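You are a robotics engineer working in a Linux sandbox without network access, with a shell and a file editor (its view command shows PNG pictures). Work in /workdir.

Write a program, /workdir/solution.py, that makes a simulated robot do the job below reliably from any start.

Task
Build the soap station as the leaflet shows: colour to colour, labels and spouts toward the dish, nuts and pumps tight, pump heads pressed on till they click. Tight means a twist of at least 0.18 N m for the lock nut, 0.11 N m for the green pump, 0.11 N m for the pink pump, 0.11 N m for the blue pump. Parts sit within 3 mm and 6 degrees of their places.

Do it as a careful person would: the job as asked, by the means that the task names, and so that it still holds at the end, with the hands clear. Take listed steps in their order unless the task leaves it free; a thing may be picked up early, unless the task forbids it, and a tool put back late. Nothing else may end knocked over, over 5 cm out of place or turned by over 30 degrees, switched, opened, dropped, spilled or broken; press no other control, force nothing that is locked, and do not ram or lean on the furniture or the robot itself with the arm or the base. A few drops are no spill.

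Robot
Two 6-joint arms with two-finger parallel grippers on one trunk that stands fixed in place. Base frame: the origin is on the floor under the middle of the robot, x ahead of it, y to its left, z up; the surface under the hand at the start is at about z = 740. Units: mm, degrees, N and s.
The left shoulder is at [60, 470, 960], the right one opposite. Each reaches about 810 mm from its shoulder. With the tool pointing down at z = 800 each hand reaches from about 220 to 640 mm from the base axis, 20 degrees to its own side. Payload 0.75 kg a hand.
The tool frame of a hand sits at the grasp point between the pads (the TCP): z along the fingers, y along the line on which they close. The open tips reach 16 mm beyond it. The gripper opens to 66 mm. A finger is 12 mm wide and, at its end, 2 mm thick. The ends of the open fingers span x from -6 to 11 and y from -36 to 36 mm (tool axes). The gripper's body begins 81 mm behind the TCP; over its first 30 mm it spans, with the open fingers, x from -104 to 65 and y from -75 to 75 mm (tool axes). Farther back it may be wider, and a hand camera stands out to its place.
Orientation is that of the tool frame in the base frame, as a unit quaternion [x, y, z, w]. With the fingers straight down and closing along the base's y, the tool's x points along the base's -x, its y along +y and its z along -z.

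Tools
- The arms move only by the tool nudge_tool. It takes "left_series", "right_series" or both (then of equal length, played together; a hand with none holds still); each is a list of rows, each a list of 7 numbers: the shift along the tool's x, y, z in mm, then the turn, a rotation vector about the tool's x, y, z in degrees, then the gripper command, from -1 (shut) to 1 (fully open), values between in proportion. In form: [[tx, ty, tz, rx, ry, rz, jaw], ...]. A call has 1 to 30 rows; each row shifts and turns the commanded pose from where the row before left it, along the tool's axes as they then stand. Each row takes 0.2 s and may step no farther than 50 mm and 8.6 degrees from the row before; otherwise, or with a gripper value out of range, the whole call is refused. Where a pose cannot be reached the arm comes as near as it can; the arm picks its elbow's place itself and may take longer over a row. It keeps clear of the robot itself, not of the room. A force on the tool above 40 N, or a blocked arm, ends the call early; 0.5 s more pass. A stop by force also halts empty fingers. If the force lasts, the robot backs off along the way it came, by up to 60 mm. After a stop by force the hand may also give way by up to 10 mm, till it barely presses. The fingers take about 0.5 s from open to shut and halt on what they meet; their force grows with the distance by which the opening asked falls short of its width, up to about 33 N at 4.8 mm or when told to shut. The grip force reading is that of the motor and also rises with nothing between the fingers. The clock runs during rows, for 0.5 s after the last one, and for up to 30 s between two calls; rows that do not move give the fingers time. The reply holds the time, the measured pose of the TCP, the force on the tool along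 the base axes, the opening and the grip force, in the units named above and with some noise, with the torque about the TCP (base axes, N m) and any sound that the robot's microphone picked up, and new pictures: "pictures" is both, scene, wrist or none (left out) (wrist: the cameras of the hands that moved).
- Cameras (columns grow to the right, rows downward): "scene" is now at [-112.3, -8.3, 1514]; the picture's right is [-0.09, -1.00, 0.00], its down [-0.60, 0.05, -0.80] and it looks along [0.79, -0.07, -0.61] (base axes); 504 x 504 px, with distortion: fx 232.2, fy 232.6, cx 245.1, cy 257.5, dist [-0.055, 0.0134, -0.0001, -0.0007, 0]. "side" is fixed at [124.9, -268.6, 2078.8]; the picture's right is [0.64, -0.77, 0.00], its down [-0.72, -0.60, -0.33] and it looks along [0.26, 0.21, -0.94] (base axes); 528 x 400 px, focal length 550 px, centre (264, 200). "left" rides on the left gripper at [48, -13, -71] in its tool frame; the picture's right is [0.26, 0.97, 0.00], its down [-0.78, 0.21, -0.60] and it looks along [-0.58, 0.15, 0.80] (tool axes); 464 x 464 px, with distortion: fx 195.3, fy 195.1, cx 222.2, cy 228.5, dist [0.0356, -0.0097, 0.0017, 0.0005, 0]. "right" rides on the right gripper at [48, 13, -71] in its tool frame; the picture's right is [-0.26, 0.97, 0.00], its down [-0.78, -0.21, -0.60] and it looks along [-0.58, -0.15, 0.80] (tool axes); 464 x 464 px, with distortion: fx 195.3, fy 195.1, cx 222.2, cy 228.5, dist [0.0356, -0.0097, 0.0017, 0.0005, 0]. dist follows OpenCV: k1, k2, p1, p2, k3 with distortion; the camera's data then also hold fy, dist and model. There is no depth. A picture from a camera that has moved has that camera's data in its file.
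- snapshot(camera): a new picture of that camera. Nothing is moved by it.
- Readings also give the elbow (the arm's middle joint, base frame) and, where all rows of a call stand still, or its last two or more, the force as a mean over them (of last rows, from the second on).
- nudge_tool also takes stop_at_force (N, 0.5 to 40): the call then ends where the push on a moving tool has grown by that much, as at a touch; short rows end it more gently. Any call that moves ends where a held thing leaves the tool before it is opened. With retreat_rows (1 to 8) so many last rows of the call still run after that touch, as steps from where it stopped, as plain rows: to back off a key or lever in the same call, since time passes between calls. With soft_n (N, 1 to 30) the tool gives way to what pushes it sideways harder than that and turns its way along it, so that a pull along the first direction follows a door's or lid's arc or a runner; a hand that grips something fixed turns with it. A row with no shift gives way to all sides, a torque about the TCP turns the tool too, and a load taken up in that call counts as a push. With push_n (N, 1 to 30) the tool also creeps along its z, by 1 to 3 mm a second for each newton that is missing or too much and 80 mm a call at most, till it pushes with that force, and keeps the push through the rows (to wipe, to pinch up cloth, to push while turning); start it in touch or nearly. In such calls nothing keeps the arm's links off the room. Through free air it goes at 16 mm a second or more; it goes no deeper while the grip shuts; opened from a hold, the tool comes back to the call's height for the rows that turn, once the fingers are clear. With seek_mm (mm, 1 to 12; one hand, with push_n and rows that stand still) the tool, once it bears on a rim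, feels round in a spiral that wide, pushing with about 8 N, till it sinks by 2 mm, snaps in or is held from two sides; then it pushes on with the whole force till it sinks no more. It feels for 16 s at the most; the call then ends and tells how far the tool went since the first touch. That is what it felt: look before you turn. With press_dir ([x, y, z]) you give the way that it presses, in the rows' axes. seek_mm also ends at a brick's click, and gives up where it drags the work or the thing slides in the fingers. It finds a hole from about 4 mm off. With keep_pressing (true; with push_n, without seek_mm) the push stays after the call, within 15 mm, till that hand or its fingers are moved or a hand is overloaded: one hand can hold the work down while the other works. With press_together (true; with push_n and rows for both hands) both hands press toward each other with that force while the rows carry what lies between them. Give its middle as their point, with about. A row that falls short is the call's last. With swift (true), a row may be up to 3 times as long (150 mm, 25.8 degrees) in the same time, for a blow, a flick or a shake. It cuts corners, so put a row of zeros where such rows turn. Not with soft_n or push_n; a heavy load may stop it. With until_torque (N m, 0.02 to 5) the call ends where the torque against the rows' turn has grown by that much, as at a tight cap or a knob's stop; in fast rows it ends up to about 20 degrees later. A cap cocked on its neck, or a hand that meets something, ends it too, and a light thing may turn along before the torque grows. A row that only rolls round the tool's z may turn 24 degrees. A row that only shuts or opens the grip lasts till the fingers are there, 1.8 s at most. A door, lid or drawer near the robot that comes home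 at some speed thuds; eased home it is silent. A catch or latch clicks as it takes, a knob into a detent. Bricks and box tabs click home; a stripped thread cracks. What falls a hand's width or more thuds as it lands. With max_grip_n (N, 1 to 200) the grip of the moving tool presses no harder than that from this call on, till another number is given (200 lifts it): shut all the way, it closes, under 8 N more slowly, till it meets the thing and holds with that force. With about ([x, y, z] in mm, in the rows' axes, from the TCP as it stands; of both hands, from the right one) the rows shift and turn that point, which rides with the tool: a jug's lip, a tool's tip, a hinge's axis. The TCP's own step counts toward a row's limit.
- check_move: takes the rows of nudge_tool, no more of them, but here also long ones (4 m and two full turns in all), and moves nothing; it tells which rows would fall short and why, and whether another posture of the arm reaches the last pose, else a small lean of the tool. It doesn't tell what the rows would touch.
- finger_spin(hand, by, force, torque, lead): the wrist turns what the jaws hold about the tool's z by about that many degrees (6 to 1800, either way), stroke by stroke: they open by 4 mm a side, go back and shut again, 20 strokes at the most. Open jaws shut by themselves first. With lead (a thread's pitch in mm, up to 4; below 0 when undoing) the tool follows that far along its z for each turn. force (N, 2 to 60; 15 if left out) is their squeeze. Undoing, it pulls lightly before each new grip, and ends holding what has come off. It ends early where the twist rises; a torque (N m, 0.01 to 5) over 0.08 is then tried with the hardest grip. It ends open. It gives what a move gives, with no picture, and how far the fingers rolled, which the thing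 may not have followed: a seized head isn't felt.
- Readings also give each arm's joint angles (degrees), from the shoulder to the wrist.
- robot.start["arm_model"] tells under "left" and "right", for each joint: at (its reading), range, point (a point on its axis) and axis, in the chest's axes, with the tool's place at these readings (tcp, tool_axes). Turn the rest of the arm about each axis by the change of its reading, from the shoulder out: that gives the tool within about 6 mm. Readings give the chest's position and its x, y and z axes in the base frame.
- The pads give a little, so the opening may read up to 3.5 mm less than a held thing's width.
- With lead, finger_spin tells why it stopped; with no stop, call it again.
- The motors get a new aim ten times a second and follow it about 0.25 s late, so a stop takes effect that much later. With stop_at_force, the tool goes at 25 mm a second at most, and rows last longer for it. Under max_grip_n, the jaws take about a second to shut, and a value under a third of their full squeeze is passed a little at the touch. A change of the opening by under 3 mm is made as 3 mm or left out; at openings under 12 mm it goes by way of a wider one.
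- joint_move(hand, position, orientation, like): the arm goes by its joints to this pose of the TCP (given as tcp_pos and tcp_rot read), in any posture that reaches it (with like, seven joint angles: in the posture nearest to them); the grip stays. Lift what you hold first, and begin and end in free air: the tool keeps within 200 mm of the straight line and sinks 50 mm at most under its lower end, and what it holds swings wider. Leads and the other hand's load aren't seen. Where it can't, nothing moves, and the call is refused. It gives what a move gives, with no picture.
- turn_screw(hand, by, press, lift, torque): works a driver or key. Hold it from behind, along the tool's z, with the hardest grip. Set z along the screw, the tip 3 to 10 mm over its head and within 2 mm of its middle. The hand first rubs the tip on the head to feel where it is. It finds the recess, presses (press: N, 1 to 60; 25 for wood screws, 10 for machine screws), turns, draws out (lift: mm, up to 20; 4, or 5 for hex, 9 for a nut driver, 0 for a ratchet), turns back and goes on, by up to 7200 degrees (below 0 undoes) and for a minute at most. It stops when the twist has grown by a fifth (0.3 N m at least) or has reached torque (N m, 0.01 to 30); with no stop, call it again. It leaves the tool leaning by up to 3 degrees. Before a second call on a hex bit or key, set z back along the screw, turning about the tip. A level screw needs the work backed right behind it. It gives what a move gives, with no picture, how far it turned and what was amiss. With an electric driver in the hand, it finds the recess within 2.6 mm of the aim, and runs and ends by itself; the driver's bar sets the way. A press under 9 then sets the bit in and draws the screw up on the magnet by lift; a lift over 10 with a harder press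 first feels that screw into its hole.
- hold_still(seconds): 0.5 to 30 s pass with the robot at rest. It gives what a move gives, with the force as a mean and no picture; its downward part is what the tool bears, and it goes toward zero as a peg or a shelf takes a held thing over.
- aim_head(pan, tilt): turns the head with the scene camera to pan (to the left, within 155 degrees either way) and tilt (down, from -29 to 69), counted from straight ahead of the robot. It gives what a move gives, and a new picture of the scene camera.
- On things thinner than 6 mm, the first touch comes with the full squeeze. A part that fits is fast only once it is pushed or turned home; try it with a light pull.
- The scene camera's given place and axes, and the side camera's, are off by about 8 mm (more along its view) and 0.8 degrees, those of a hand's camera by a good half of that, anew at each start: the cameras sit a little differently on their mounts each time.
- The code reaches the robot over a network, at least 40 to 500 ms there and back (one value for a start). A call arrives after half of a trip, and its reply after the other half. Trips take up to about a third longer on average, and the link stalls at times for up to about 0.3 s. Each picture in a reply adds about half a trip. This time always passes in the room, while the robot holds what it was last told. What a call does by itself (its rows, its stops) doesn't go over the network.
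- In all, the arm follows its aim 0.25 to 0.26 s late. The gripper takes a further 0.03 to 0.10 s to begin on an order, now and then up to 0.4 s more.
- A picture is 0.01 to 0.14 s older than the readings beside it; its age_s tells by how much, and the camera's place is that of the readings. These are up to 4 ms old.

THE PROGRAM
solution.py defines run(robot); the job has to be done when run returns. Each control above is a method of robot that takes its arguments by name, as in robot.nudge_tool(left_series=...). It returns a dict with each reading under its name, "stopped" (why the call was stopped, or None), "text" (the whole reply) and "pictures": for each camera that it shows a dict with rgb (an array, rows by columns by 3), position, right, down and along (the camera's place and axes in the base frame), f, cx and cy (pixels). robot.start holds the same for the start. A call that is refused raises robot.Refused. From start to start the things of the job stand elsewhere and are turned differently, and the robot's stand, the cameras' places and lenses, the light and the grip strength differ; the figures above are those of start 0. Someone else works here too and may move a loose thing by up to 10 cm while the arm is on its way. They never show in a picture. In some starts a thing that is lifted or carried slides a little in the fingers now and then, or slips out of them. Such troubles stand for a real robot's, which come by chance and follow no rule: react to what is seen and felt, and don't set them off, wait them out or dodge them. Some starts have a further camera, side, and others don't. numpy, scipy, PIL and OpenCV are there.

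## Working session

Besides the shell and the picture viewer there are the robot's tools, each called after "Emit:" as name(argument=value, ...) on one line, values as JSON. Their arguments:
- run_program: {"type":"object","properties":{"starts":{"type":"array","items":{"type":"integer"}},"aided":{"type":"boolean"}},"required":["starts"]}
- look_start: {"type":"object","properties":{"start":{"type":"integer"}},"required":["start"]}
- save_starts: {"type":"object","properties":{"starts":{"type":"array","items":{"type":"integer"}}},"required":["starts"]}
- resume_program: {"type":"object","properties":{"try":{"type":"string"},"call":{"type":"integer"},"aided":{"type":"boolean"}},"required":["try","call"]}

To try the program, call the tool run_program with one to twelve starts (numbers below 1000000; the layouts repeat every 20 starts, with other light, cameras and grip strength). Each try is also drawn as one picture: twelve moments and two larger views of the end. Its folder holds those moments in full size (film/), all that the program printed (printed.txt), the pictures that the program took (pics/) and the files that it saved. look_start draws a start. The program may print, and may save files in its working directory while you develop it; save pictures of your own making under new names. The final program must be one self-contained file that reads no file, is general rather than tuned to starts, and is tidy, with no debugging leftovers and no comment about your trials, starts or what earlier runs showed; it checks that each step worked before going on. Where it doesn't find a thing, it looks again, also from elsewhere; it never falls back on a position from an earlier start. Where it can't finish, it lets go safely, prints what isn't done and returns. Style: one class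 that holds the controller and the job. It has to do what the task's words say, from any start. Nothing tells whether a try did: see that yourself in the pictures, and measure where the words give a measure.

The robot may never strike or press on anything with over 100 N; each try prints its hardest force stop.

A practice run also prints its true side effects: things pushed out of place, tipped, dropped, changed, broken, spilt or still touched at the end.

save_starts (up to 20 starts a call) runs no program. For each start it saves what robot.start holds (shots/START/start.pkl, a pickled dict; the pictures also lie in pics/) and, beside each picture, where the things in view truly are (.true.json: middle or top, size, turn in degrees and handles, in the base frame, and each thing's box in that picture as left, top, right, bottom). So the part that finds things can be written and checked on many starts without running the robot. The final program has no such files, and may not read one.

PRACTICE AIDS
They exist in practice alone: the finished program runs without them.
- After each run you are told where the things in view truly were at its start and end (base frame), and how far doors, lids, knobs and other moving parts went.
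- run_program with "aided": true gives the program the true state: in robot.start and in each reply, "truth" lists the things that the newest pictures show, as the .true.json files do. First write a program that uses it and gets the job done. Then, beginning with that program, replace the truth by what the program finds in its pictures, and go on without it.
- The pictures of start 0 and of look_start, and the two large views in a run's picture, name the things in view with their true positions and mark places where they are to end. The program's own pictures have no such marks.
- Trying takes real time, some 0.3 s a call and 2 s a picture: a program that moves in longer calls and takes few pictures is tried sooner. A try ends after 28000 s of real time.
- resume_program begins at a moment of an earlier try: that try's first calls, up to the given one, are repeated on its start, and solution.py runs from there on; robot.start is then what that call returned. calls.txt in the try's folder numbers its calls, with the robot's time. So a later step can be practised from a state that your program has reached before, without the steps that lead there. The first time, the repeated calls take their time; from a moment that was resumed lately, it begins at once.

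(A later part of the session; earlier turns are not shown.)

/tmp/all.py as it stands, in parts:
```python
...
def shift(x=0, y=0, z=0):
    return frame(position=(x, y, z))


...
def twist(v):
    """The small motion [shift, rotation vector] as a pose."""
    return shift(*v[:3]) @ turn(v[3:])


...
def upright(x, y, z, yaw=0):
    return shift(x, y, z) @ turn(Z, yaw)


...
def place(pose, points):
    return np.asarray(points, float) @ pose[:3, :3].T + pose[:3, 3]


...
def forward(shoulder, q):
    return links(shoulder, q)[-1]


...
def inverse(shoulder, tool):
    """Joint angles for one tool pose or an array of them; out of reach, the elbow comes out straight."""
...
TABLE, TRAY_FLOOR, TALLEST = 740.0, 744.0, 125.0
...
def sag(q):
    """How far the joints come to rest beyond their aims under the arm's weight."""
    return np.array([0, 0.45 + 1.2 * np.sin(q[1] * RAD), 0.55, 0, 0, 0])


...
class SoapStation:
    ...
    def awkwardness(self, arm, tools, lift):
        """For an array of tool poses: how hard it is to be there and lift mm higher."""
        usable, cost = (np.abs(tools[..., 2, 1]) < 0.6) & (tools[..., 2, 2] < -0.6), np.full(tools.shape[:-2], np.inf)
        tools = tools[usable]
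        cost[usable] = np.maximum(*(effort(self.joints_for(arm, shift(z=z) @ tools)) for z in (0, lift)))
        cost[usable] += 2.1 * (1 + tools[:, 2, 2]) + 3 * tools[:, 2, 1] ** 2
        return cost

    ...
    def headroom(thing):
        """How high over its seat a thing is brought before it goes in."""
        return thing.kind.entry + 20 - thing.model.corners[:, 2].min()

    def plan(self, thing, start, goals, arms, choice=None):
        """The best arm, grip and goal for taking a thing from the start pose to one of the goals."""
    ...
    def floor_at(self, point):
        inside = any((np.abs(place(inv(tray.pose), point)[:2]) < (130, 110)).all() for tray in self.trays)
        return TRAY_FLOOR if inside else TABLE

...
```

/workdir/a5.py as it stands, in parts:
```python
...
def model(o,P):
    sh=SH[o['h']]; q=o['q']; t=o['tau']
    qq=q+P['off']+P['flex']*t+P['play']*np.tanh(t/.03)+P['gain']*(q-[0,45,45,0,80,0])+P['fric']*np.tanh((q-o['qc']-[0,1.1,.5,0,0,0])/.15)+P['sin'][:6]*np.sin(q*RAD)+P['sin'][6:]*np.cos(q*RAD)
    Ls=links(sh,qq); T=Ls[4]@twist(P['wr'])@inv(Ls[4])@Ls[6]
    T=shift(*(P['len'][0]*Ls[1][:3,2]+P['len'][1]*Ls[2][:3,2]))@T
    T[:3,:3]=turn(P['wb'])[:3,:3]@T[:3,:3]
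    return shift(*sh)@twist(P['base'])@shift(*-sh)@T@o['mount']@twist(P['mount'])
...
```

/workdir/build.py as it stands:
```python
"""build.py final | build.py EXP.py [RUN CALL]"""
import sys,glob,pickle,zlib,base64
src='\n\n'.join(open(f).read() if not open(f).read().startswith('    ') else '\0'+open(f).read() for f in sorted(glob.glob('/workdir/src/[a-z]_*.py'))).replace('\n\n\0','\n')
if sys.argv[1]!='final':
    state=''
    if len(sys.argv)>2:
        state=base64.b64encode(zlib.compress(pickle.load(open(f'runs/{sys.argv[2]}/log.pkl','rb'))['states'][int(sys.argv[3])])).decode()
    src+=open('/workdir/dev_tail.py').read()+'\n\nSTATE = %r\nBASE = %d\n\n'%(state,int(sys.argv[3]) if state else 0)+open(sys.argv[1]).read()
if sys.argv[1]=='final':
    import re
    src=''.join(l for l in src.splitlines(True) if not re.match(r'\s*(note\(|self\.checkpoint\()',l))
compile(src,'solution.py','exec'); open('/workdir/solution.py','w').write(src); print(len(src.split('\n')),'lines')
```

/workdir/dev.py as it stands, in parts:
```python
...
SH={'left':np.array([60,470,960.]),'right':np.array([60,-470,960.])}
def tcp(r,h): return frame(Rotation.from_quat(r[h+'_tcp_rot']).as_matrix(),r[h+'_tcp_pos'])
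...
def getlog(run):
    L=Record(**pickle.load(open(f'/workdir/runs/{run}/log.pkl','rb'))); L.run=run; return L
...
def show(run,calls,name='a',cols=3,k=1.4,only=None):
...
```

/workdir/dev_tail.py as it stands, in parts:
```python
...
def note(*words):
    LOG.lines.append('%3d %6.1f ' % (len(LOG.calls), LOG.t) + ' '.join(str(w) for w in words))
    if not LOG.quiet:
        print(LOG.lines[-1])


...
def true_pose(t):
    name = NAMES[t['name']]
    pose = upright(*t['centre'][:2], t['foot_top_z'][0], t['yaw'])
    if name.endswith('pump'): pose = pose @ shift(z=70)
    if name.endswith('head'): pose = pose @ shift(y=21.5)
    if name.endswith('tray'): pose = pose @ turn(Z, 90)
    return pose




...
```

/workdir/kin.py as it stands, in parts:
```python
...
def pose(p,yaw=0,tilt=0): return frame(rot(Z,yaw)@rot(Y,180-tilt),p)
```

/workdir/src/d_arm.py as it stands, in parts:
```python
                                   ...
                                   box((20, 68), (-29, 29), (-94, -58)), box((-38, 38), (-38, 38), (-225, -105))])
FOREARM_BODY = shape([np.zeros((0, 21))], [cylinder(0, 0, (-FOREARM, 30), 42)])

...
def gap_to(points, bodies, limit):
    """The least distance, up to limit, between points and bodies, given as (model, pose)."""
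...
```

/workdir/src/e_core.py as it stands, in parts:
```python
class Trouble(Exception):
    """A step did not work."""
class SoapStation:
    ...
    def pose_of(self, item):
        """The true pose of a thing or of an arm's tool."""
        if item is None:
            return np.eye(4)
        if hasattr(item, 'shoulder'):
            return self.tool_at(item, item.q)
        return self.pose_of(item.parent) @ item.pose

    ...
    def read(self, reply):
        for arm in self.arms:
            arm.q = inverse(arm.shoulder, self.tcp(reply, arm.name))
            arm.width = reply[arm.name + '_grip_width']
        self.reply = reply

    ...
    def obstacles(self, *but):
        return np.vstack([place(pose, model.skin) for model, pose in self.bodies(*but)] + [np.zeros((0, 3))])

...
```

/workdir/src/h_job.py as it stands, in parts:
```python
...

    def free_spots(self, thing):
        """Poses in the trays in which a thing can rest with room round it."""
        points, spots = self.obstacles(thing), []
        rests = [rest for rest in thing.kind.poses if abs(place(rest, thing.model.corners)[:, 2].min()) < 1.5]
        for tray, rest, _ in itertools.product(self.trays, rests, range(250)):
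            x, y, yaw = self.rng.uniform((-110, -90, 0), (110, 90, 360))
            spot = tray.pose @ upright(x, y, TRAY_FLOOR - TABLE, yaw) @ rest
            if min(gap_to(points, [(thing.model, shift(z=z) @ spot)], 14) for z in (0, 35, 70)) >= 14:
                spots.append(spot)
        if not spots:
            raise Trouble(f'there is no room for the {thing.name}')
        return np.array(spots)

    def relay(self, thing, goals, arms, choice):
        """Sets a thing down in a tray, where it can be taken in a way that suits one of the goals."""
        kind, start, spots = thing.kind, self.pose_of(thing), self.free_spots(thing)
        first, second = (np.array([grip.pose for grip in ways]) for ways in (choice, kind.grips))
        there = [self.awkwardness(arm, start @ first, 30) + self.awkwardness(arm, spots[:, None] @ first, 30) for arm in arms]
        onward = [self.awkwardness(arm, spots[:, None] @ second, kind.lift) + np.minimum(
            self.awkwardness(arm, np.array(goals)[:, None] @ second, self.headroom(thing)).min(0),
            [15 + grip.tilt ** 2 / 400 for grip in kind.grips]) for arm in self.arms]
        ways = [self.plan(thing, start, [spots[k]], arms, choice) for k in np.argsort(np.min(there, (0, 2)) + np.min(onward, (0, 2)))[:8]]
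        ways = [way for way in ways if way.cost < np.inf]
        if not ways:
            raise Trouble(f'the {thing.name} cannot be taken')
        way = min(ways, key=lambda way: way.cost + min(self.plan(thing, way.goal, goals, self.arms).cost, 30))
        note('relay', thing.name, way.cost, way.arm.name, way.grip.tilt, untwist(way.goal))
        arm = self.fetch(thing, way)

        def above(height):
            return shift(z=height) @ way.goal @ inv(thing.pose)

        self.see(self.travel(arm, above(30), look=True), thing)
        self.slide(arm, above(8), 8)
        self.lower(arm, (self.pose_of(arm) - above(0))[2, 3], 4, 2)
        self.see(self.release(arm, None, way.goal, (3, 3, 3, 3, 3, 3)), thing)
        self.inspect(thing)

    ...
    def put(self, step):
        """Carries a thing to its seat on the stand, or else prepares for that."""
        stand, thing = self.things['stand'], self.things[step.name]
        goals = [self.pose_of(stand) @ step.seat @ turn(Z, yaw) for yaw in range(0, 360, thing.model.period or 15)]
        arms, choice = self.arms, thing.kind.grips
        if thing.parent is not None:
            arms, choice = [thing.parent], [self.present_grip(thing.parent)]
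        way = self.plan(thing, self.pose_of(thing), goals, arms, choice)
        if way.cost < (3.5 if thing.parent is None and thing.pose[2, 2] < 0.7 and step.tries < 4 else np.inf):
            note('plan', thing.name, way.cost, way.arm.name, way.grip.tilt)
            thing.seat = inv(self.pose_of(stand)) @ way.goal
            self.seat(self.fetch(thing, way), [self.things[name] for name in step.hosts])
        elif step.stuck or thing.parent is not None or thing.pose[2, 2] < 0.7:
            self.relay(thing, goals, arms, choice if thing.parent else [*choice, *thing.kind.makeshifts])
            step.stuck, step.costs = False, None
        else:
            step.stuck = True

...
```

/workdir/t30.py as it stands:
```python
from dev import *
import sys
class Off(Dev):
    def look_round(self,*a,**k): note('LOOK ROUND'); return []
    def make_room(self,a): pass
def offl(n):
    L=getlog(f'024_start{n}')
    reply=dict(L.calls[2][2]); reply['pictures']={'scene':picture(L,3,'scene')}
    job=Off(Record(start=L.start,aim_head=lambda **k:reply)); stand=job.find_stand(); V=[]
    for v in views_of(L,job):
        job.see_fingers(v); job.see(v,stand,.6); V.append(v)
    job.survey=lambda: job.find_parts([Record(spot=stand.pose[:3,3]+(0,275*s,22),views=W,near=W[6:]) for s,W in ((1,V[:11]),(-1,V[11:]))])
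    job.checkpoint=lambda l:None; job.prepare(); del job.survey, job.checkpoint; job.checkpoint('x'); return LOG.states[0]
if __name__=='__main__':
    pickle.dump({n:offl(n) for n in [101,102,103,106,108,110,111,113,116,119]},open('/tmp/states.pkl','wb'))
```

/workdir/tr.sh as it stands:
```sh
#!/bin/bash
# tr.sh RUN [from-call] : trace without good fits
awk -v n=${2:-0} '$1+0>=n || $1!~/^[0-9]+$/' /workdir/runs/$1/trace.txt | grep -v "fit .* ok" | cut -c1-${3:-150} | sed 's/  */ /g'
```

View /workdir/start0/pics/000_side.png

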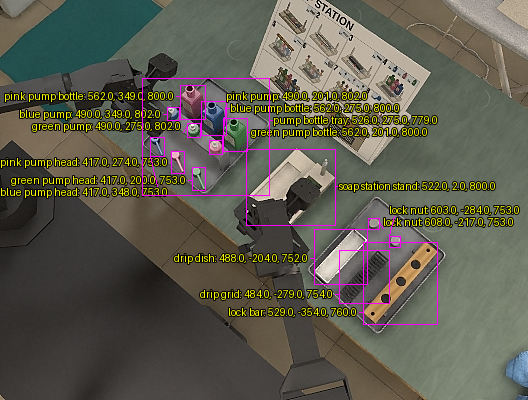

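```bash
cd /workdir && cat > ed.py <<'E'
def sub(f,a,b,n=1):
    s=open('/workdir/src/'+f).read(); assert s.count(a)>=1,(f,a); open('/workdir/src/'+f,'w').write(s.replace(a,b) if n==0 else s.replace(a,b,n))
def between(f,a,b,new):
    s=open('/workdir/src/'+f).read(); i=s.index(a); j=s.index(b,i+1) if b else len(s); open('/workdir/src/'+f,'w').write(s[:i]+new+s[j:])
E
python - <<'E'
from ed import *
sub('d_arm.py',"FOREARM_BODY =","PLINTH = np.array([(190, y, z) for y in range(-600, 600, 5) for z in (810, 835)])  # the front edge of the robot's own stand\nFOREARM_BODY =")
sub('e_core.py',"+ [np.zeros((0, 3))])","+ [PLINTH])")
between('h_job.py','    def free_spots','        note(\'relay\'','''    def free_spots(self, thing):
        """Poses in, between and just beside the trays in which a thing can rest with room round it."""
        points, spots = self.obstacles(thing), []
        rests = [rest for rest in thing.kind.poses if abs(place(rest, thing.model.corners)[:, 2].min()) < 1.5]
        low, high = sorted(tray.pose[1, 3] for tray in self.trays)
        for rest, _ in itertools.product(rests, range(1200)):
            x, y, yaw = self.rng.uniform((self.front + 40, low - 90, 0), (self.front + 260, high + 200, 360))
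            spot = upright(x, y, self.floor_at((x, y, TABLE)), yaw) @ rest
            if place(spot, thing.model.corners)[:, 0].min() > self.front + 15 and all(
                    gap_to(points, [(thing.model, shift(z=z) @ spot)], 14) >= 14 for z in (0, 35, 70)):
                spots.append(spot)
        if not spots:
            raise Trouble(f'there is no room for the {thing.name}')
        return np.array(spots)

    def relay(self, thing, goals, arms, choice):
        """Sets a thing down, best in a tray, where it can be taken in a way that suits one of the goals."""
        kind, start, spots = thing.kind, self.pose_of(thing), self.free_spots(thing)
        first, second = (np.array([grip.pose for grip in ways]) for ways in (choice, kind.grips))
        there = [self.awkwardness(arm, start @ first, 30) + self.awkwardness(arm, spots[:, None] @ first, 30) for arm in arms]
        onward = [self.awkwardness(arm, spots[:, None] @ second, kind.lift) + np.minimum(
            self.awkwardness(arm, np.array(goals)[:, None] @ second, self.headroom(thing)).min(0),
            [15 + grip.tilt ** 2 / 400 for grip in kind.grips]) for arm in self.arms]
        outside = 1.5 * np.array([self.floor_at(spot[:3, 3]) == TABLE for spot in spots])
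        hopes, way = np.min(there, (0, 2)) + np.min(onward, (0, 2)) + outside, Record(cost=np.inf)
        for k in itertools.takewhile(lambda k: hopes[k] < way.cost - 0.5, np.argsort(hopes)[:40]):
            other = self.plan(thing, start, [spots[k]], arms, choice)
            if other.cost < way.cost:
                other.cost += outside[k] + min(self.plan(thing, spots[k], goals, self.arms).cost, 30)
            way = min(way, other, key=lambda way: way.cost)
        if way.cost == np.inf:
            raise Trouble(f'the {thing.name} cannot be taken')
''')
sub('h_job.py',"(3.5 if thing.parent","(4 if thing.parent")
E
(python t31.py 101 102 106  > /tmp/o1.txt & python t31.py 110 111  119 > /tmp/o2.txt; wait; cat /tmp/o1.txt /tmp/o2.txt | sed 's/  */ /g' | cut -c1-170 | grep -v "drag\|lift")
```

```text
101 cpu 26 left 0
 relay blue pump 3.298016612794596 left 70 [513.22 373.5 759. -50.13 79.51 50.13] tool z [ 0.02 -0.55 -0.84] y [-0.86 0.41 -0.29] q [ 14. 45. 100. -39. 52. -15.]
 plan blue pump 1.9771312309516151 left -40 tool z [-0.33 -0.69 -0.64] y [ 0.9 -0.43 -0. ] q [ 5. 69. 57. -37. 87. 135.]
102 cpu 18 left 0
 plan grid 5.461191874147626 right 40 tool z [ 0.64 0. -0.77] y [-0.01 1. -0. ] q [ 51. 44. 104. -79. 31. 122.]
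 plan nut 2 5.1784918852647 right 50 tool z [ 0.56 -0.48 -0.67] y [0.71 0.7 0.08] q [ 48. 69. 55. -52. 68. 121.]
 relay blue pump 2.615619793866534 left -90 [547.11 381.57 759. -67.46 70.43 67.46] tool z [-0. 0. -1.] y [-0.77 0.63 0. ] q [-11. 56. 68. -1. 56. -62.]
 plan blue pump 2.13360854099345 left -50 tool z [-0.03 -0.64 -0.77] y [ 1. -0.04 -0. ] q [ 6. 60. 69. -45. 64. 123.]
106 cpu 15 left 0
 plan grid 4.2640740508264106 right 40 tool z [ 0.64 -0. -0.77] y [0. 1. 0.] q [ 56. 49. 93. -70. 36. 112.]
 plan blue pump 3.5741214578355565 left 50 tool z [ 0.12 0.66 -0.74] y [ 0.86 -0.44 -0.26] q [-18. 60. 71. 51. 64. 78.]
110 cpu 18 left 0
 plan nut 1 4.649333021842888 left 20 tool z [ 0.09 -0.33 -0.94] y [0.97 0.26 0. ] q [-50. 75. 32. -13. 54. 31.]
 plan pink head 4.061361360978228 left -10 tool z [-0.02 0.17 -0.98] y [1. 0.09 0. ] q [-15. 23. 137. 19. 24. 52.]
111 cpu 20 left 0
 plan dish 4.094847888655828 right 40 tool z [ 0.64 -0. -0.77] y [0. 1. 0.] q [ 48. 60. 69. -57. 35. 93.]
 plan grid 5.1907200492724535 right 40 tool z [ 0.64 -0.05 -0.77] y [0.07 1. 0. ] q [ 42. 54. 80. -63. 31. 100.]
 plan bar 5.20812563592462 right -40 tool z [ 0.64 -0. -0.77] y [-0. -1. -0.] q [ 33. 49. 93. -84. 20. -69.]
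 relay green pump 5.882091496888657 left 90 [613.09 431.24 759. -78.84 62.56 78.84] tool z [ 0. 0. -1.] y [-0.51 0.86 -0. ] q [ -9. 66. 47. 1. 68. -40.]
 plan green pump 3.3403536764072013 left 50 tool z [-0.05 -0.67 -0.74] y [-0.94 -0.22 0.26] q [ 11. 76. 38. -39. 83. -85.]
 plan green head 4.3993560234185125 left -10 tool z [ 0.02 -0.17 -0.98] y [-1. -0.09 -0. ] q [ -16. 46. 89. -12. 43. -101.]
119 cpu 28 left 0
 relay green pump 6.238609286170524 left 80 [489.45 342.99 759. -33.23 85.48 33.23] tool z [-0.52 -0. -0.85] y [ 0.82 0.29 -0.5 ] q [-23. 61. 63. -10. 85. 52.]
 plan green pump 1.8879561373638576 left 50 tool z [-0.47 -0.43 -0.77] y [-0.68 0.74 -0. ] q [ -3. 68. 53. -25. 90. -40.]
```

```bash
cd /workdir && echo "def experiment(s): s.work()" > full.py && python build.py full.py
```

```text
2021 lines
```

Emit:
run_program(starts=[134,122,128,121], aided=true)

```text
start 134: the program ran to its end; ended at 410 s after 185 calls; force stops 0; side effects: ss dish is still touched; picture: runs/025_start134/film.png
truly, at the start (base frame, mm): soap station stand middle [427.0, -15.0, 800.0], turned 13.0 degrees; drip dish middle [376.0, -200.0, 752.0], turned 0.0 degrees; drip grid middle [376.0, -275.0, 754.0], turned 0.0 degrees; lock bar middle [426.0, -347.0, 760.0], turned 0.0 degrees; green pump bottle middle [462.0, 201.0, 800.0], turned -90.0 degrees; pink pump bottle middle [462.0, 349.0, 800.0], turned -90.0 degrees; blue pump bottle middle [462.0, 275.0, 800.0], turned -90.0 degrees; lock nut middle [517.0, -211.0, 753.0], turned 86.0 degrees; lock nut middle [495.0, -259.0, 753.0], turned 79.0 degrees; green pump middle [390.0, 275.0, 802.0], turned -90.0 degrees; green pump head middle [317.0, 200.0, 753.0], turned -25.0 degrees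; pink pump middle [390.0, 201.0, 802.0], turned -90.0 degrees; pink pump head middle [317.0, 274.0, 753.0], turned -25.0 degrees; blue pump middle [390.0, 349.0, 802.0], turned -90.0 degrees; blue pump head middle [317.0, 348.0, 753.0], turned -25.0 degrees; pump bottle tray middle [426.0, 275.0, 779.0], turned -90.0 degrees
truly, at the end (base frame, mm): soap station stand middle [360.0, 33.0, 800.0], turned -88.0 degrees; drip dish middle [303.0, -507.0, 1012.0], turned 0.0 degrees; drip grid middle [376.0, -275.0, 754.0], turned 0.0 degrees; lock bar middle [426.0, -347.0, 760.0], turned 0.0 degrees; green pump bottle middle [461.0, 203.0, 800.0], turned -90.0 degrees; pink pump bottle middle [462.0, 351.0, 800.0], turned -90.0 degrees; blue pump bottle middle [462.0, 277.0, 800.0], turned -90.0 degrees; lock nut middle [517.0, -211.0, 753.0], turned 86.0 degrees; lock nut middle [495.0, -259.0, 753.0], turned 79.0 degrees; green pump middle [390.0, 277.0, 802.0], turned -90.0 degrees; green pump head middle [316.0, 202.0, 753.0], turned -25.0 degrees; pink pump middle [390.0, 203.0, 802.0], turned -90.0 degrees; pink pump head middle [317.0, 276.0, 753.0], turned -25.0 degrees; blue pump middle [390.0, 351.0, 802.0], turned -90.0 degrees; blue pump head middle [317.0, 350.0, 753.0], turned -25.0 degrees; pump bottle tray middle [426.0, 277.0, 779.0], turned -90.0 degrees
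Stopped: the dish was tried too often
The hands could not be cleared: the dish cannot be taken
Not done: put dish, put grid, put green bottle, put pink bottle, put blue bottle, put bar, put nut 1, put nut 2, screw nut 1, screw nut 2, put green pump, screw green pump, put pink pump, screw pink pump, put blue pump, screw blue pump, put green head, press green head, put pink head, press pink head, put blue head, press blue head.

start 122: the program ran to its end; ended at 1008 s after 383 calls; force stops 0; side effects: none; picture: runs/025_start122/film.png
truly, at the start (base frame, mm): soap station stand middle [485.0, 81.0, 800.0], turned 13.0 degrees; drip dish middle [423.0, -100.0, 752.0], turned 0.0 degrees; drip grid middle [423.0, -175.0, 754.0], turned 0.0 degrees; lock bar middle [473.0, -246.0, 760.0], turned 0.0 degrees; green pump bottle middle [512.0, 301.0, 800.0], turned -90.0 degrees; pink pump bottle middle [554.0, 454.0, 800.0], turned 177.0 degrees; blue pump bottle middle [512.0, 375.0, 800.0], turned -90.0 degrees; lock nut middle [543.0, -104.0, 753.0], turned -90.0 degrees; lock nut middle [529.0, -171.0, 753.0], turned 36.0 degrees; green pump middle [440.0, 375.0, 802.0], turned -90.0 degrees; green pump head middle [367.0, 300.0, 753.0], turned -25.0 degrees; pink pump middle [440.0, 301.0, 802.0], turned -90.0 degrees; pink pump head middle [367.0, 374.0, 753.0], turned -25.0 degrees; blue pump middle [568.0, 382.0, 759.0], turned 73.0 degrees; blue pump head middle [367.0, 448.0, 753.0], turned -25.0 degrees; pump bottle tray middle [476.0, 375.0, 779.0], turned -90.0 degrees
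truly, at the end (base frame, mm): soap station stand middle [410.0, 116.0, 800.0], turned 87.0 degrees; drip dish middle [444.0, 114.0, 760.0], turned 87.0 degrees; drip grid middle [497.0, -122.0, 763.0], turned 178.0 degrees; lock bar middle [474.0, -248.0, 760.0], turned 0.0 degrees; green pump bottle middle [512.0, 301.0, 800.0], turned -90.0 degrees; pink pump bottle middle [554.0, 454.0, 800.0], turned 177.0 degrees; blue pump bottle middle [512.0, 375.0, 800.0], turned -90.0 degrees; lock nut middle [551.0, -102.0, 753.0], turned -90.0 degrees; lock nut middle [530.0, -173.0, 753.0], turned 36.0 degrees; green pump middle [440.0, 375.0, 802.0], turned -90.0 degrees; green pump head middle [367.0, 300.0, 753.0], turned -25.0 degrees; pink pump middle [440.0, 301.0, 802.0], turned -90.0 degrees; pink pump head middle [367.0, 374.0, 753.0], turned -25.0 degrees; blue pump middle [568.0, 382.0, 759.0], turned 73.0 degrees; blue pump head middle [367.0, 448.0, 753.0], turned -25.0 degrees; pump bottle tray middle [476.0, 375.0, 779.0], turned -90.0 degrees
Stopped: the grid was tried too often
Not done: put grid, put green bottle, put pink bottle, put blue bottle, put bar, put nut 1, put nut 2, screw nut 1, screw nut 2, put green pump, screw green pump, put pink pump, screw pink pump, put blue pump, screw blue pump, put green head, press green head, put pink head, press pink head, put blue head, press blue head.

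start 128: the program ran to its end; ended at 1136 s after 494 calls; force stops 1, the hardest at 40 N; side effects: none; picture: runs/025_start128/film.png
truly, at the start (base frame, mm): soap station stand middle [602.0, 104.0, 800.0], turned 124.0 degrees; drip dish middle [526.0, -100.0, 752.0], turned 0.0 degrees; drip grid middle [526.0, -175.0, 754.0], turned 0.0 degrees; lock bar middle [576.0, -247.0, 760.0], turned 0.0 degrees; green pump bottle middle [612.0, 301.0, 800.0], turned -90.0 degrees; pink pump bottle middle [612.0, 449.0, 800.0], turned -90.0 degrees; blue pump bottle middle [628.0, 367.0, 800.0], turned -157.0 degrees; lock nut middle [668.0, -108.0, 753.0], turned -26.0 degrees; lock nut middle [655.0, -189.0, 753.0], turned -76.0 degrees; green pump middle [540.0, 375.0, 802.0], turned -90.0 degrees; green pump head middle [467.0, 300.0, 753.0], turned -25.0 degrees; pink pump middle [540.0, 301.0, 802.0], turned -90.0 degrees; pink pump head middle [467.0, 374.0, 753.0], turned -25.0 degrees; blue pump middle [540.0, 449.0, 802.0], turned -90.0 degrees; blue pump head middle [467.0, 448.0, 753.0], turned -25.0 degrees; pump bottle tray middle [576.0, 375.0, 779.0], turned -90.0 degrees
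truly, at the end (base frame, mm): soap station stand middle [550.0, 94.0, 800.0], turned -88.0 degrees; drip dish middle [516.0, 92.0, 760.0], turned 92.0 degrees; drip grid middle [516.0, 92.0, 766.0], turned 92.0 degrees; lock bar middle [576.0, -252.0, 760.0], turned 0.0 degrees; green pump bottle middle [583.0, 152.0, 808.0], turned -87.0 degrees; pink pump bottle middle [585.0, 96.0, 808.0], turned -88.0 degrees; blue pump bottle middle [587.0, 38.0, 808.0], turned -88.0 degrees; lock nut middle [668.0, -113.0, 753.0], turned -26.0 degrees; lock nut middle [655.0, -194.0, 753.0], turned -76.0 degrees; green pump middle [540.0, 375.0, 802.0], turned -90.0 degrees; green pump head middle [467.0, 300.0, 753.0], turned -25.0 degrees; pink pump middle [540.0, 301.0, 802.0], turned -90.0 degrees; pink pump head middle [467.0, 374.0, 753.0], turned -25.0 degrees; blue pump middle [540.0, 449.0, 802.0], turned -90.0 degrees; blue pump head middle [467.0, 448.0, 753.0], turned -25.0 degrees; pump bottle tray middle [576.0, 375.0, 779.0], turned -90.0 degrees
Stopped: the bar was tried too often
Not done: put bar, put nut 1, put nut 2, screw nut 1, screw nut 2, put green pump, screw green pump, put pink pump, screw pink pump, put blue pump, screw blue pump, put green head, press green head, put pink head, press pink head, put blue head, press blue head.

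start 121: the program ran to its end; ended at 510 s after 217 calls; force stops 2, the hardest at 46 N; side effects: ss bottle0 is still touched; picture: runs/025_start121/film.png
truly, at the start (base frame, mm): soap station stand middle [408.0, 61.0, 800.0], turned -34.0 degrees; drip dish middle [376.0, -150.0, 752.0], turned 0.0 degrees; drip grid middle [376.0, -225.0, 754.0], turned 0.0 degrees; lock bar middle [426.0, -297.0, 760.0], turned 0.0 degrees; green pump bottle middle [462.0, 251.0, 800.0], turned -90.0 degrees; pink pump bottle middle [496.0, 390.0, 800.0], turned -95.0 degrees; blue pump bottle middle [462.0, 325.0, 800.0], turned -90.0 degrees; lock nut middle [496.0, -155.0, 753.0], turned -90.0 degrees; lock nut middle [496.0, -223.0, 753.0], turned -90.0 degrees; green pump middle [390.0, 325.0, 802.0], turned -90.0 degrees; green pump head middle [317.0, 250.0, 753.0], turned -25.0 degrees; pink pump middle [390.0, 251.0, 802.0], turned -90.0 degrees; pink pump head middle [317.0, 324.0, 753.0], turned -25.0 degrees; blue pump middle [422.0, 433.0, 761.0], turned 75.0 degrees; blue pump head middle [317.0, 398.0, 753.0], turned -25.0 degrees; soap stand tray middle [426.0, -225.0, 748.0], turned -90.0 degrees
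truly, at the end (base frame, mm): soap station stand middle [334.0, 39.0, 800.0], turned -84.0 degrees; drip dish middle [300.0, 36.0, 760.0], turned 96.0 degrees; drip grid middle [299.0, 37.0, 766.0], turned -84.0 degrees; lock bar middle [426.0, -297.0, 760.0], turned 0.0 degrees; green pump bottle middle [270.0, -10.0, 944.0], turned -6.0 degrees; pink pump bottle middle [496.0, 390.0, 800.0], turned -95.0 degrees; blue pump bottle middle [462.0, 325.0, 800.0], turned -90.0 degrees; lock nut middle [496.0, -155.0, 753.0], turned -90.0 degrees; lock nut middle [496.0, -223.0, 753.0], turned -90.0 degrees; green pump middle [390.0, 325.0, 802.0], turned -90.0 degrees; green pump head middle [317.0, 250.0, 753.0], turned -25.0 degrees; pink pump middle [390.0, 251.0, 802.0], turned -90.0 degrees; pink pump head middle [317.0, 324.0, 753.0], turned -25.0 degrees; blue pump middle [422.0, 433.0, 761.0], turned 77.0 degrees; blue pump head middle [317.0, 398.0, 753.0], turned -25.0 degrees; blue pyjama top middle [454.0, -729.0, 775.0], its own corners (two of the hem, then the upper outer ends) [[479.0, -789.0, 741.0], [431.0, -738.0, 741.0], [465.0, -623.0, 741.0], [493.0, -704.0, 741.0]], the middle of its top edge [476.0, -713.0, 817.0], 17% lying open
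true_pose(t)).round(1)[[0, 1, 2, 5]])
                                                                   ~~~~~^^^^^^^^^^^
KeyError: 'blue pyjama top'
```

```bash
cd /workdir && sed -i "s/NAMES\[t\['name'\]\]/NAMES.get(t['name'], '')/g" dev_tail.py && ./tr.sh 025_start134 | grep -v "locate\|label\|fingers" | head -70
```

```text
 10 32.4 fit stand BAD share 1.00 n 12 off 1.1 [ 0.3 -0.6 0.2 -0. -0. 0.1]
 26 86.1 ===== surveyed
 26 86.1 drag left 20 59.7 36 of 36 [428.18 -15.45 740. -0.01 -0.05 13.07] [362.34 31.35 740. -0. -0. -90. ]
 37 131.3 gripped stand 59.7 of 59.7 [-1.09 0.06 -2.47 -0.01 -0.26 0.24]
 39 140.0 lag [-12.18 -6.01 -0. ]
 40 141.2 lag [-4.34 -5.75 -0. ]
 41 142.5 lag [-3.23 -5.74 -0. ]
 42 143.7 lag [-3.3 -5.53 -0. ]
 43 145.0 lag [-2.56 -2.81 -0. ]
 49 161.1 dragged [363.07 31.28 739.95 0.02 0.02 -83.06]
 49 161.1 drag left 10 59.7 2 of 2 [363.07 31.28 739.95 0.02 0.02 -83.06] [362.34 31.35 740. -0. -0. -90. ]
 59 175.8 gripped stand 59.7 of 59.7 [-1.68 0.81 1.1 -0.21 -0.09 0.02]
 60 177.1 lag [-0.48 -3. 0. ]
 61 178.3 lag [-0.97 -2.2 0. ]
 66 189.7 dragged [363.4 32.67 739.94 -0.01 0.02 -87.49]
 66 189.7 plan dish 1.8062984978424448 right 10
 76 208.1 gripped dish 42.9 of 44 [-0.01 0.84 0.34 0.1 0.03 -0.09]
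 83 222.3 hover [ 1.39 -0.55 12.55 -0.29 0.32 0.28]
 84 224.2 sunk [ 0.23 -1.22 8.81 -0.51 0.59 0.01]
 85 226.1 sunk [-0.45 -0.9 5.41 -0.51 0.59 -0. ]
 86 228.0 sunk [ 0.46 -0.84 3.71 -0.67 0.11 -0.19]
 87 229.8 sunk [ 1.02 -1.1 2.7 -0.93 -0.29 -0.14]
 88 231.7 sunk [ 1.12 -1.1 2.7 -0.93 -0.29 -0.14]
 89 233.6 sunk [ 1.27 -0.97 2.71 -0.85 -0.38 -0.14]
 92 237.3 fit dish SLID share 0.79 n 64 off 1.6 [-0.9 -0.5 2.3 -0.1 0.1 -0.5]
 95 240.8 hover [ 1.36 -0.63 10.87 0.15 -0.18 0.04]
 96 242.8 sunk [ 0.82 -0.68 9.05 -0.01 -0.34 -0.07]
 97 244.6 sunk [ 0.61 -0.66 5.54 -0.18 -0.33 -0.09]
 98 246.5 sunk [ 0.32 -0.64 5.04 -0.19 -0.33 0.07]
 99 248.4 sunk [ 0.78 -0.77 5.04 -0.18 -0.49 -0.09]
100 250.2 sunk [ 0.89 -0.8 5.16 -0.02 -0.5 -0.08]
104 255.0 fit dish SLID share 0.73 n 57 off 1.2 [-2.6 -0.3 1.6 -0.2 -0.7 -0.3]
106 257.2 hover [-0.31 -1.05 12.87 0.11 -0.31 -0.14]
107 259.2 sunk [-0.81 -0.84 9.59 0.35 -0.23 -0.04]
108 261.1 sunk [-2.18 -0.91 4.48 0.27 -0.31 -0.23]
109 263.0 sunk [-0.86 -1.19 3.57 0.26 -0.63 -0.07]
110 264.9 sunk [-0.85 -1.22 3.58 0.42 -0.64 -0.05]
111 266.7 sunk [-0.81 -1.19 3.59 0.5 -0.72 -0.05]
113 269.2 fit dish SLID share 0.62 n 46 off 1.3 [-0.6 -0.3 2.2 0.3 3.2 0.8]
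117 273.8 hover [ 1.29 -0.65 11.15 -0.27 0.25 -0.45]
118 275.8 sunk [ 3.03 -1.99 9.45 -0.41 0. 0.02]
119 277.6 sunk [ 1.52 -2.25 8.07 -0.24 0.32 0.04]
120 279.5 sunk [ 1.44 -1.99 8.2 0.17 0.38 0.1 ]
121 281.4 sunk [ 1.59 -2.07 8.18 -0.01 0.22 0.16]
122 283.2 sunk [ 1.7 -2.02 8.2 0.16 0.21 0.18]
125 286.8 fit dish SLID share 0.94 n 70 off 1.3 [-1.2 -0.4 2.2 0.1 0.3 0.2]
129 291.4 hover [-0.98 -0.87 10.21 -0.11 -0.01 0.2 ]
130 293.4 sunk [-1.29 -0.99 10.33 0.38 -0.2 0.18]
131 295.2 sunk [-1.23 -1.17 10.44 0.72 -0.38 0.07]
132 297.1 sunk [-1.92 -1.02 10.38 1.37 -0.57 0.15]
135 300.5 fit dish SLID share 0.92 n 66 off 0.6 [-1.5 0.1 -0.8 -0.1 0.3 0.1]
137 302.8 hover [-0.84 -0.43 11. -0.28 -0.17 0.06]
138 304.8 sunk [-0.01 -0.5 9.47 -0.61 -0.31 0.01]
139 306.7 sunk [ 0.16 -0.43 9.47 -0.69 -0.23 0. ]
140 308.5 sunk [ 1.16 -0.56 9.65 -0.93 -0.31 -0.11]
141 310.4 sunk [ 0.81 -0.45 9.77 -0.93 -0.13 -0.03]
146 316.0 hover [ 1.6 -0.67 11.52 0.32 -0.21 0.05]
147 318.0 sunk [ 2.02 -0.75 9.22 0.42 -0.3 -0.1 ]
148 319.9 sunk [ 2.47 -0.8 9.33 0.65 -0.4 0.01]
149 321.7 sunk [ 2.61 -0.78 9.33 0.73 -0.48 0.02]
150 323.6 sunk [ 2.87 -0.82 9.33 0.65 -0.4 0.02]
156 330.4 hover [-2.19 -0.61 10.33 0.53 -0.23 -0.04]
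157 332.4 sunk [-1.33 -0.66 9.22 0.52 -0.4 0.04]
158 334.3 sunk [-1.16 -0.64 9.23 0.6 -0.32 0.05]
159 336.1 sunk [-1.16 -0.64 9.23 0.6 -0.32 0.05]
160 337.4 TROUBLE the dish does not go in
166 357.1 fit stand SLID share 0.96 n 460 off 0.5 [ 0.2 -2.1 -0.1 -0.1 0. -0.4]
167 360.4 ===== put dish
167 360.4 truth drip dish [538.7 -74.8 248. 88. ]
167 360.4 TROUBLE the dish cannot be taken
```

```bash
cd /workdir && awk '$1>=76 && $1<=96' runs/025_start134/trace.txt | grep "fit dish" | sed 's/  */ /g'; python -c "
from dev import *
show('025_start134',[77,83,92,125],cols=2,k=1.5)"
```

```text
 77 209.7 fit dish ok share 0.97 n 77 off 2.0 [ 0.2 -0.4 0.8 -0.4 -0.1 0. ]
 78 216.2 fit dish ok share 1.00 n 79 off 0.8 [ 0. -0.1 -0. 0.1 0. -0. ]
 80 218.9 fit dish ok share 0.84 n 66 off 0.5 [ 0.1 -0.1 -0. 0. 0. -0. ]
 81 220.1 fit dish ok share 0.87 n 68 off 0.4 [ 0.1 -0.1 -0. 0. 0. -0. ]
 83 222.3 fit dish ok share 1.00 n 80 off 0.8 [ 0.2 -0. 0.1 0. -0. -0. ]
 92 237.3 fit dish SLID share 0.79 n 64 off 1.6 [-0.9 -0.5 2.3 -0.1 0.1 -0.5]
 94 239.6 fit dish ok share 0.60 n 48 off 1.7 [ 0.5 -0.1 0.2 -0. -0.2 0. ]
 95 240.8 fit dish ok share 0.59 n 47 off 1.2 [ 0.2 -0.1 0.1 0. -0.1 -0. ]
```

View /workdir/v/a.png

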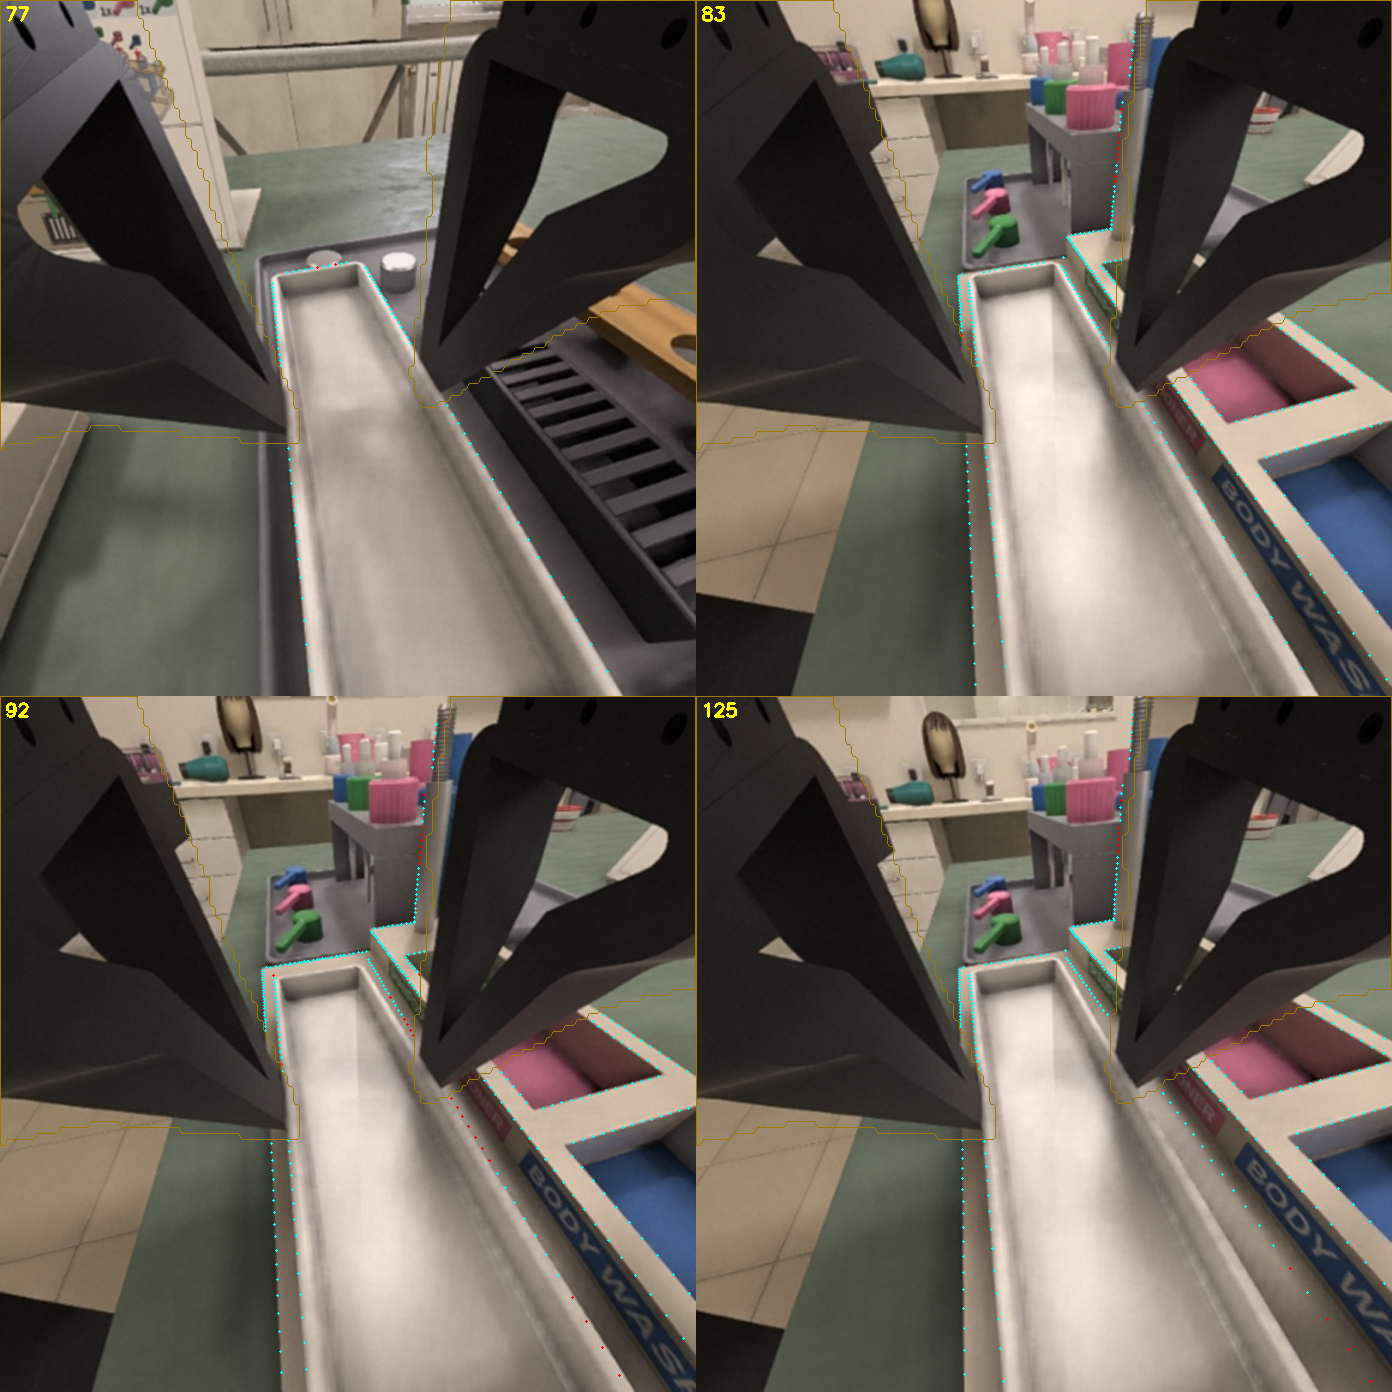

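```bash
cd /workdir && cat > jt.py <<'E'
from dev import *
import sys
def joints(run):
    L=getlog(run); out=[]; cmd={h:tcp(L.start,h) for h in SH}; q={h:inverse(SH[h],cmd[h]) for h in SH}
    for h in SH: cmd[h]=forward(SH[h],q[h]-sag(q[h]))
    for i,(n,a,r) in enumerate(L.calls):
        if not isinstance(r,dict) or n!='nudge_tool': continue
        for h in SH:
            if h+'_series' not in a: continue
            a0=inverse(SH[h],cmd[h])
            for row in a[h+'_series']: cmd[h]=cmd[h]@twist(np.array(row[:6]))
            q1=inverse(SH[h],tcp(r,h)); a1=inverse(SH[h],cmd[h])
            out.append(Record(call=i+1,h=h,q=q1,dq=q1-q[h],da=a1-a0,gap=a1-q1,stopped=r['stopped'],rows=len(a[h+'_series']),opts=[k for k in a if k not in('pictures',h+'_series')],f=r[h+'_force'])); q[h]=q1
            if r['stopped'] or 'seek_mm' in a: cmd[h]=tcp(r,h)
    return out
if __name__=='__main__':
    for o in joints(sys.argv[1]):
        if int(sys.argv[2])<=o.call<=int(sys.argv[3]): print(o.call,o.h[0],'da',o.da.round(2),'dq',o.dq.round(2),'gap',o.gap.round(2),np.round(o.f))
    print(o.q)
E
python jt.py 025_start134 78 100 | sed 's/  */ /g'
```

```text
78 r da [ 16. 24.73 -45.15 17.96 20.98 -88.46] dq [ 15.89 23.51 -45.59 17.6 21.06 -87.8 ] gap [ 0.23 -0.66 -0.44 0.12 0.07 -0.5 ] [1. 1. 3.]
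79 r da [ 0.05 1.58 0.29 0.27 -2.01 -0.59] dq [ 0.06 1.38 0.69 0.15 -2.15 -0.83] gap [ 0.22 -0.46 -0.84 0.25 0.22 -0.27] [-0. -0. 2.]
80 r da [ 0. -0. 0. 0.34 -0.37 -0.13] dq [-0.01 0.06 0.1 0.88 -0.16 -0.72] gap [ 0.23 -0.52 -0.94 -0.3 0.01 0.33] [-3. -4. 2.]
81 r da [-0. 0. 0. -0.49 -0.31 0.82] dq [ 0.04 0.29 -0.19 -0.71 0.09 0.97] gap [ 0.19 -0.81 -0.75 -0.07 -0.39 0.17] [ -6. -12. 2.]
82 r da [ 0. -1.59 -1.04 -0. 0.62 -0.59] dq [ 0.24 -0.07 -1.02 -0.21 0.51 0.09] gap [-0.05 -2.33 -0.78 0.14 -0.29 -0.5 ] [ 0. 0. -6.]
83 r da [ 0. 0. 0. -0.69 0.76 0.92] dq [-0.04 0. -0.1 -0.3 0.51 -0.11] gap [-0.01 -2.33 -0.67 -0.24 -0.04 0.54] [ 2. 2. -6.]
84 r da [-0. 2.01 0.54 -0.05 -0.3 -0.31] dq [ 0.02 0.28 0.2 -0.41 -0.41 0.44] gap [-0.03 -0.61 -0.33 0.12 0.07 -0.21] [1. 2. 3.]
85 r da [-0. 0.3 0.19 0.16 -0.57 -0.02] dq [-0.01 0.18 0.36 0.03 -0.54 -0.06] gap [-0.03 -0.48 -0.51 0.25 0.04 -0.17] [1. 1. 3.]
86 r da [-0. 0.2 0.36 0.07 -0.73 -0.1 ] dq [ 0.02 -0.05 0.53 0.17 -0.97 0.04] gap [-0.05 -0.24 -0.67 0.15 0.28 -0.31] [2. 4. 5.]
87 r da [ 0. -0.06 0.52 -0. -0.77 -0.06] dq [ 0.01 -0.12 0.52 0.06 -0.87 -0.15] gap [-0.05 -0.17 -0.67 0.08 0.38 -0.21] [5. 8. 8.]
88 r da [ 0. -0.13 0. 0.02 -0.7 -0.07] dq [ 0.01 0.02 -0.04 -0. 0.02 0.01] gap [-0.06 -0.32 -0.63 0.11 -0.34 -0.29] [-4. -7. 5.]
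89 r da [-0. 0.02 -0. -0.02 0.04 0.02] dq [-0.03 -0.01 0.02 0.15 -0.04 -0.1 ] gap [-0.03 -0.3 -0.66 -0.05 -0.26 -0.17] [-1. -0. 6.]
90 r da [ 0. -3.14 -0.48 -0.23 1.46 0.72] dq [ 0.02 -1.03 -0.31 -0.09 1.34 0.16] gap [-0.05 -2.41 -0.82 -0.2 -0.14 0.39] [ 3. 3. -6.]
91 r da [-0.44 2.28 -0.48 0.83 0.67 -1.02] dq [-0.13 0.34 0.01 0.46 0.18 -0.37] gap [-0.35 -0.46 -1.32 0.17 0.36 -0.26] [-5. -7. 2.]
92 r da [ 0. 0. 0. 0. 0. -0.01] dq [-0.01 0.01 -0.02 0. 0.01 -0.01] gap [-0.35 -0.47 -1.3 0.17 0.34 -0.26] [-4. -6. 3.]
93 r da [-0.07 0.6 -0.63 0.42 0.37 -0.79] dq [-0.13 0.66 -0.95 0.57 0.81 -0.78] gap [-0.28 -0.54 -0.98 0.01 -0.09 -0.27] [ -7. -11. 2.]
94 r da [ 0. 0. 0. 0. 0. -0.12] dq [ 0.01 0.03 -0.02 -0.01 -0.12 -0.07] gap [-0.29 -0.56 -0.96 0.02 0.03 -0.31] [ -8. -12. 3.]
95 r da [ 0. 0. 0. -0.22 0.24 0. ] dq [-0.03 0.08 -0.17 0. 0.1 -0.1 ] gap [-0.26 -0.65 -0.8 -0.19 0.18 -0.21] [-2. 0. 3.]
96 r da [-0. 0.46 0.6 -0. -0.31 -0.04] dq [-0.01 -0.09 0.57 -0.02 -0.72 0.02] gap [-0.25 -0.11 -0.78 -0.18 0.59 -0.28] [-3. -3. 5.]
97 r da [-0. -0.07 0.58 0.29 -0.83 -0.14] dq [ 0.05 0.24 0.26 -0.14 -0.6 0.07] gap [-0.3 -0.42 -0.45 0.25 0.36 -0.49] [3. 5. 5.]
98 r da [-0. 0.25 -0. -0.1 -0.64 0.03] dq [-0.02 0. 0.1 0.03 -0.09 -0.21] gap [-0.28 -0.18 -0.56 0.12 -0.19 -0.26] [-5. -7. 7.]
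99 r da [-0. 0.01 -0. 0.08 -0.16 -0.09] dq [-0.01 -0.01 0.04 0.1 -0.17 0.09] gap [-0.26 -0.16 -0.6 0.09 -0.18 -0.43] [2. 3. 8.]
100 r da [ 0. -0.02 0. 0.05 -0.04 -0.03] dq [-0.06 0.08 -0.18 0.17 0.2 -0.13] gap [-0.21 -0.25 -0.42 -0.02 -0.43 -0.34] [-3. -3. 8.]
[ -8.03 -9.32 105.86 -1.14 83.29 -9.04]
```

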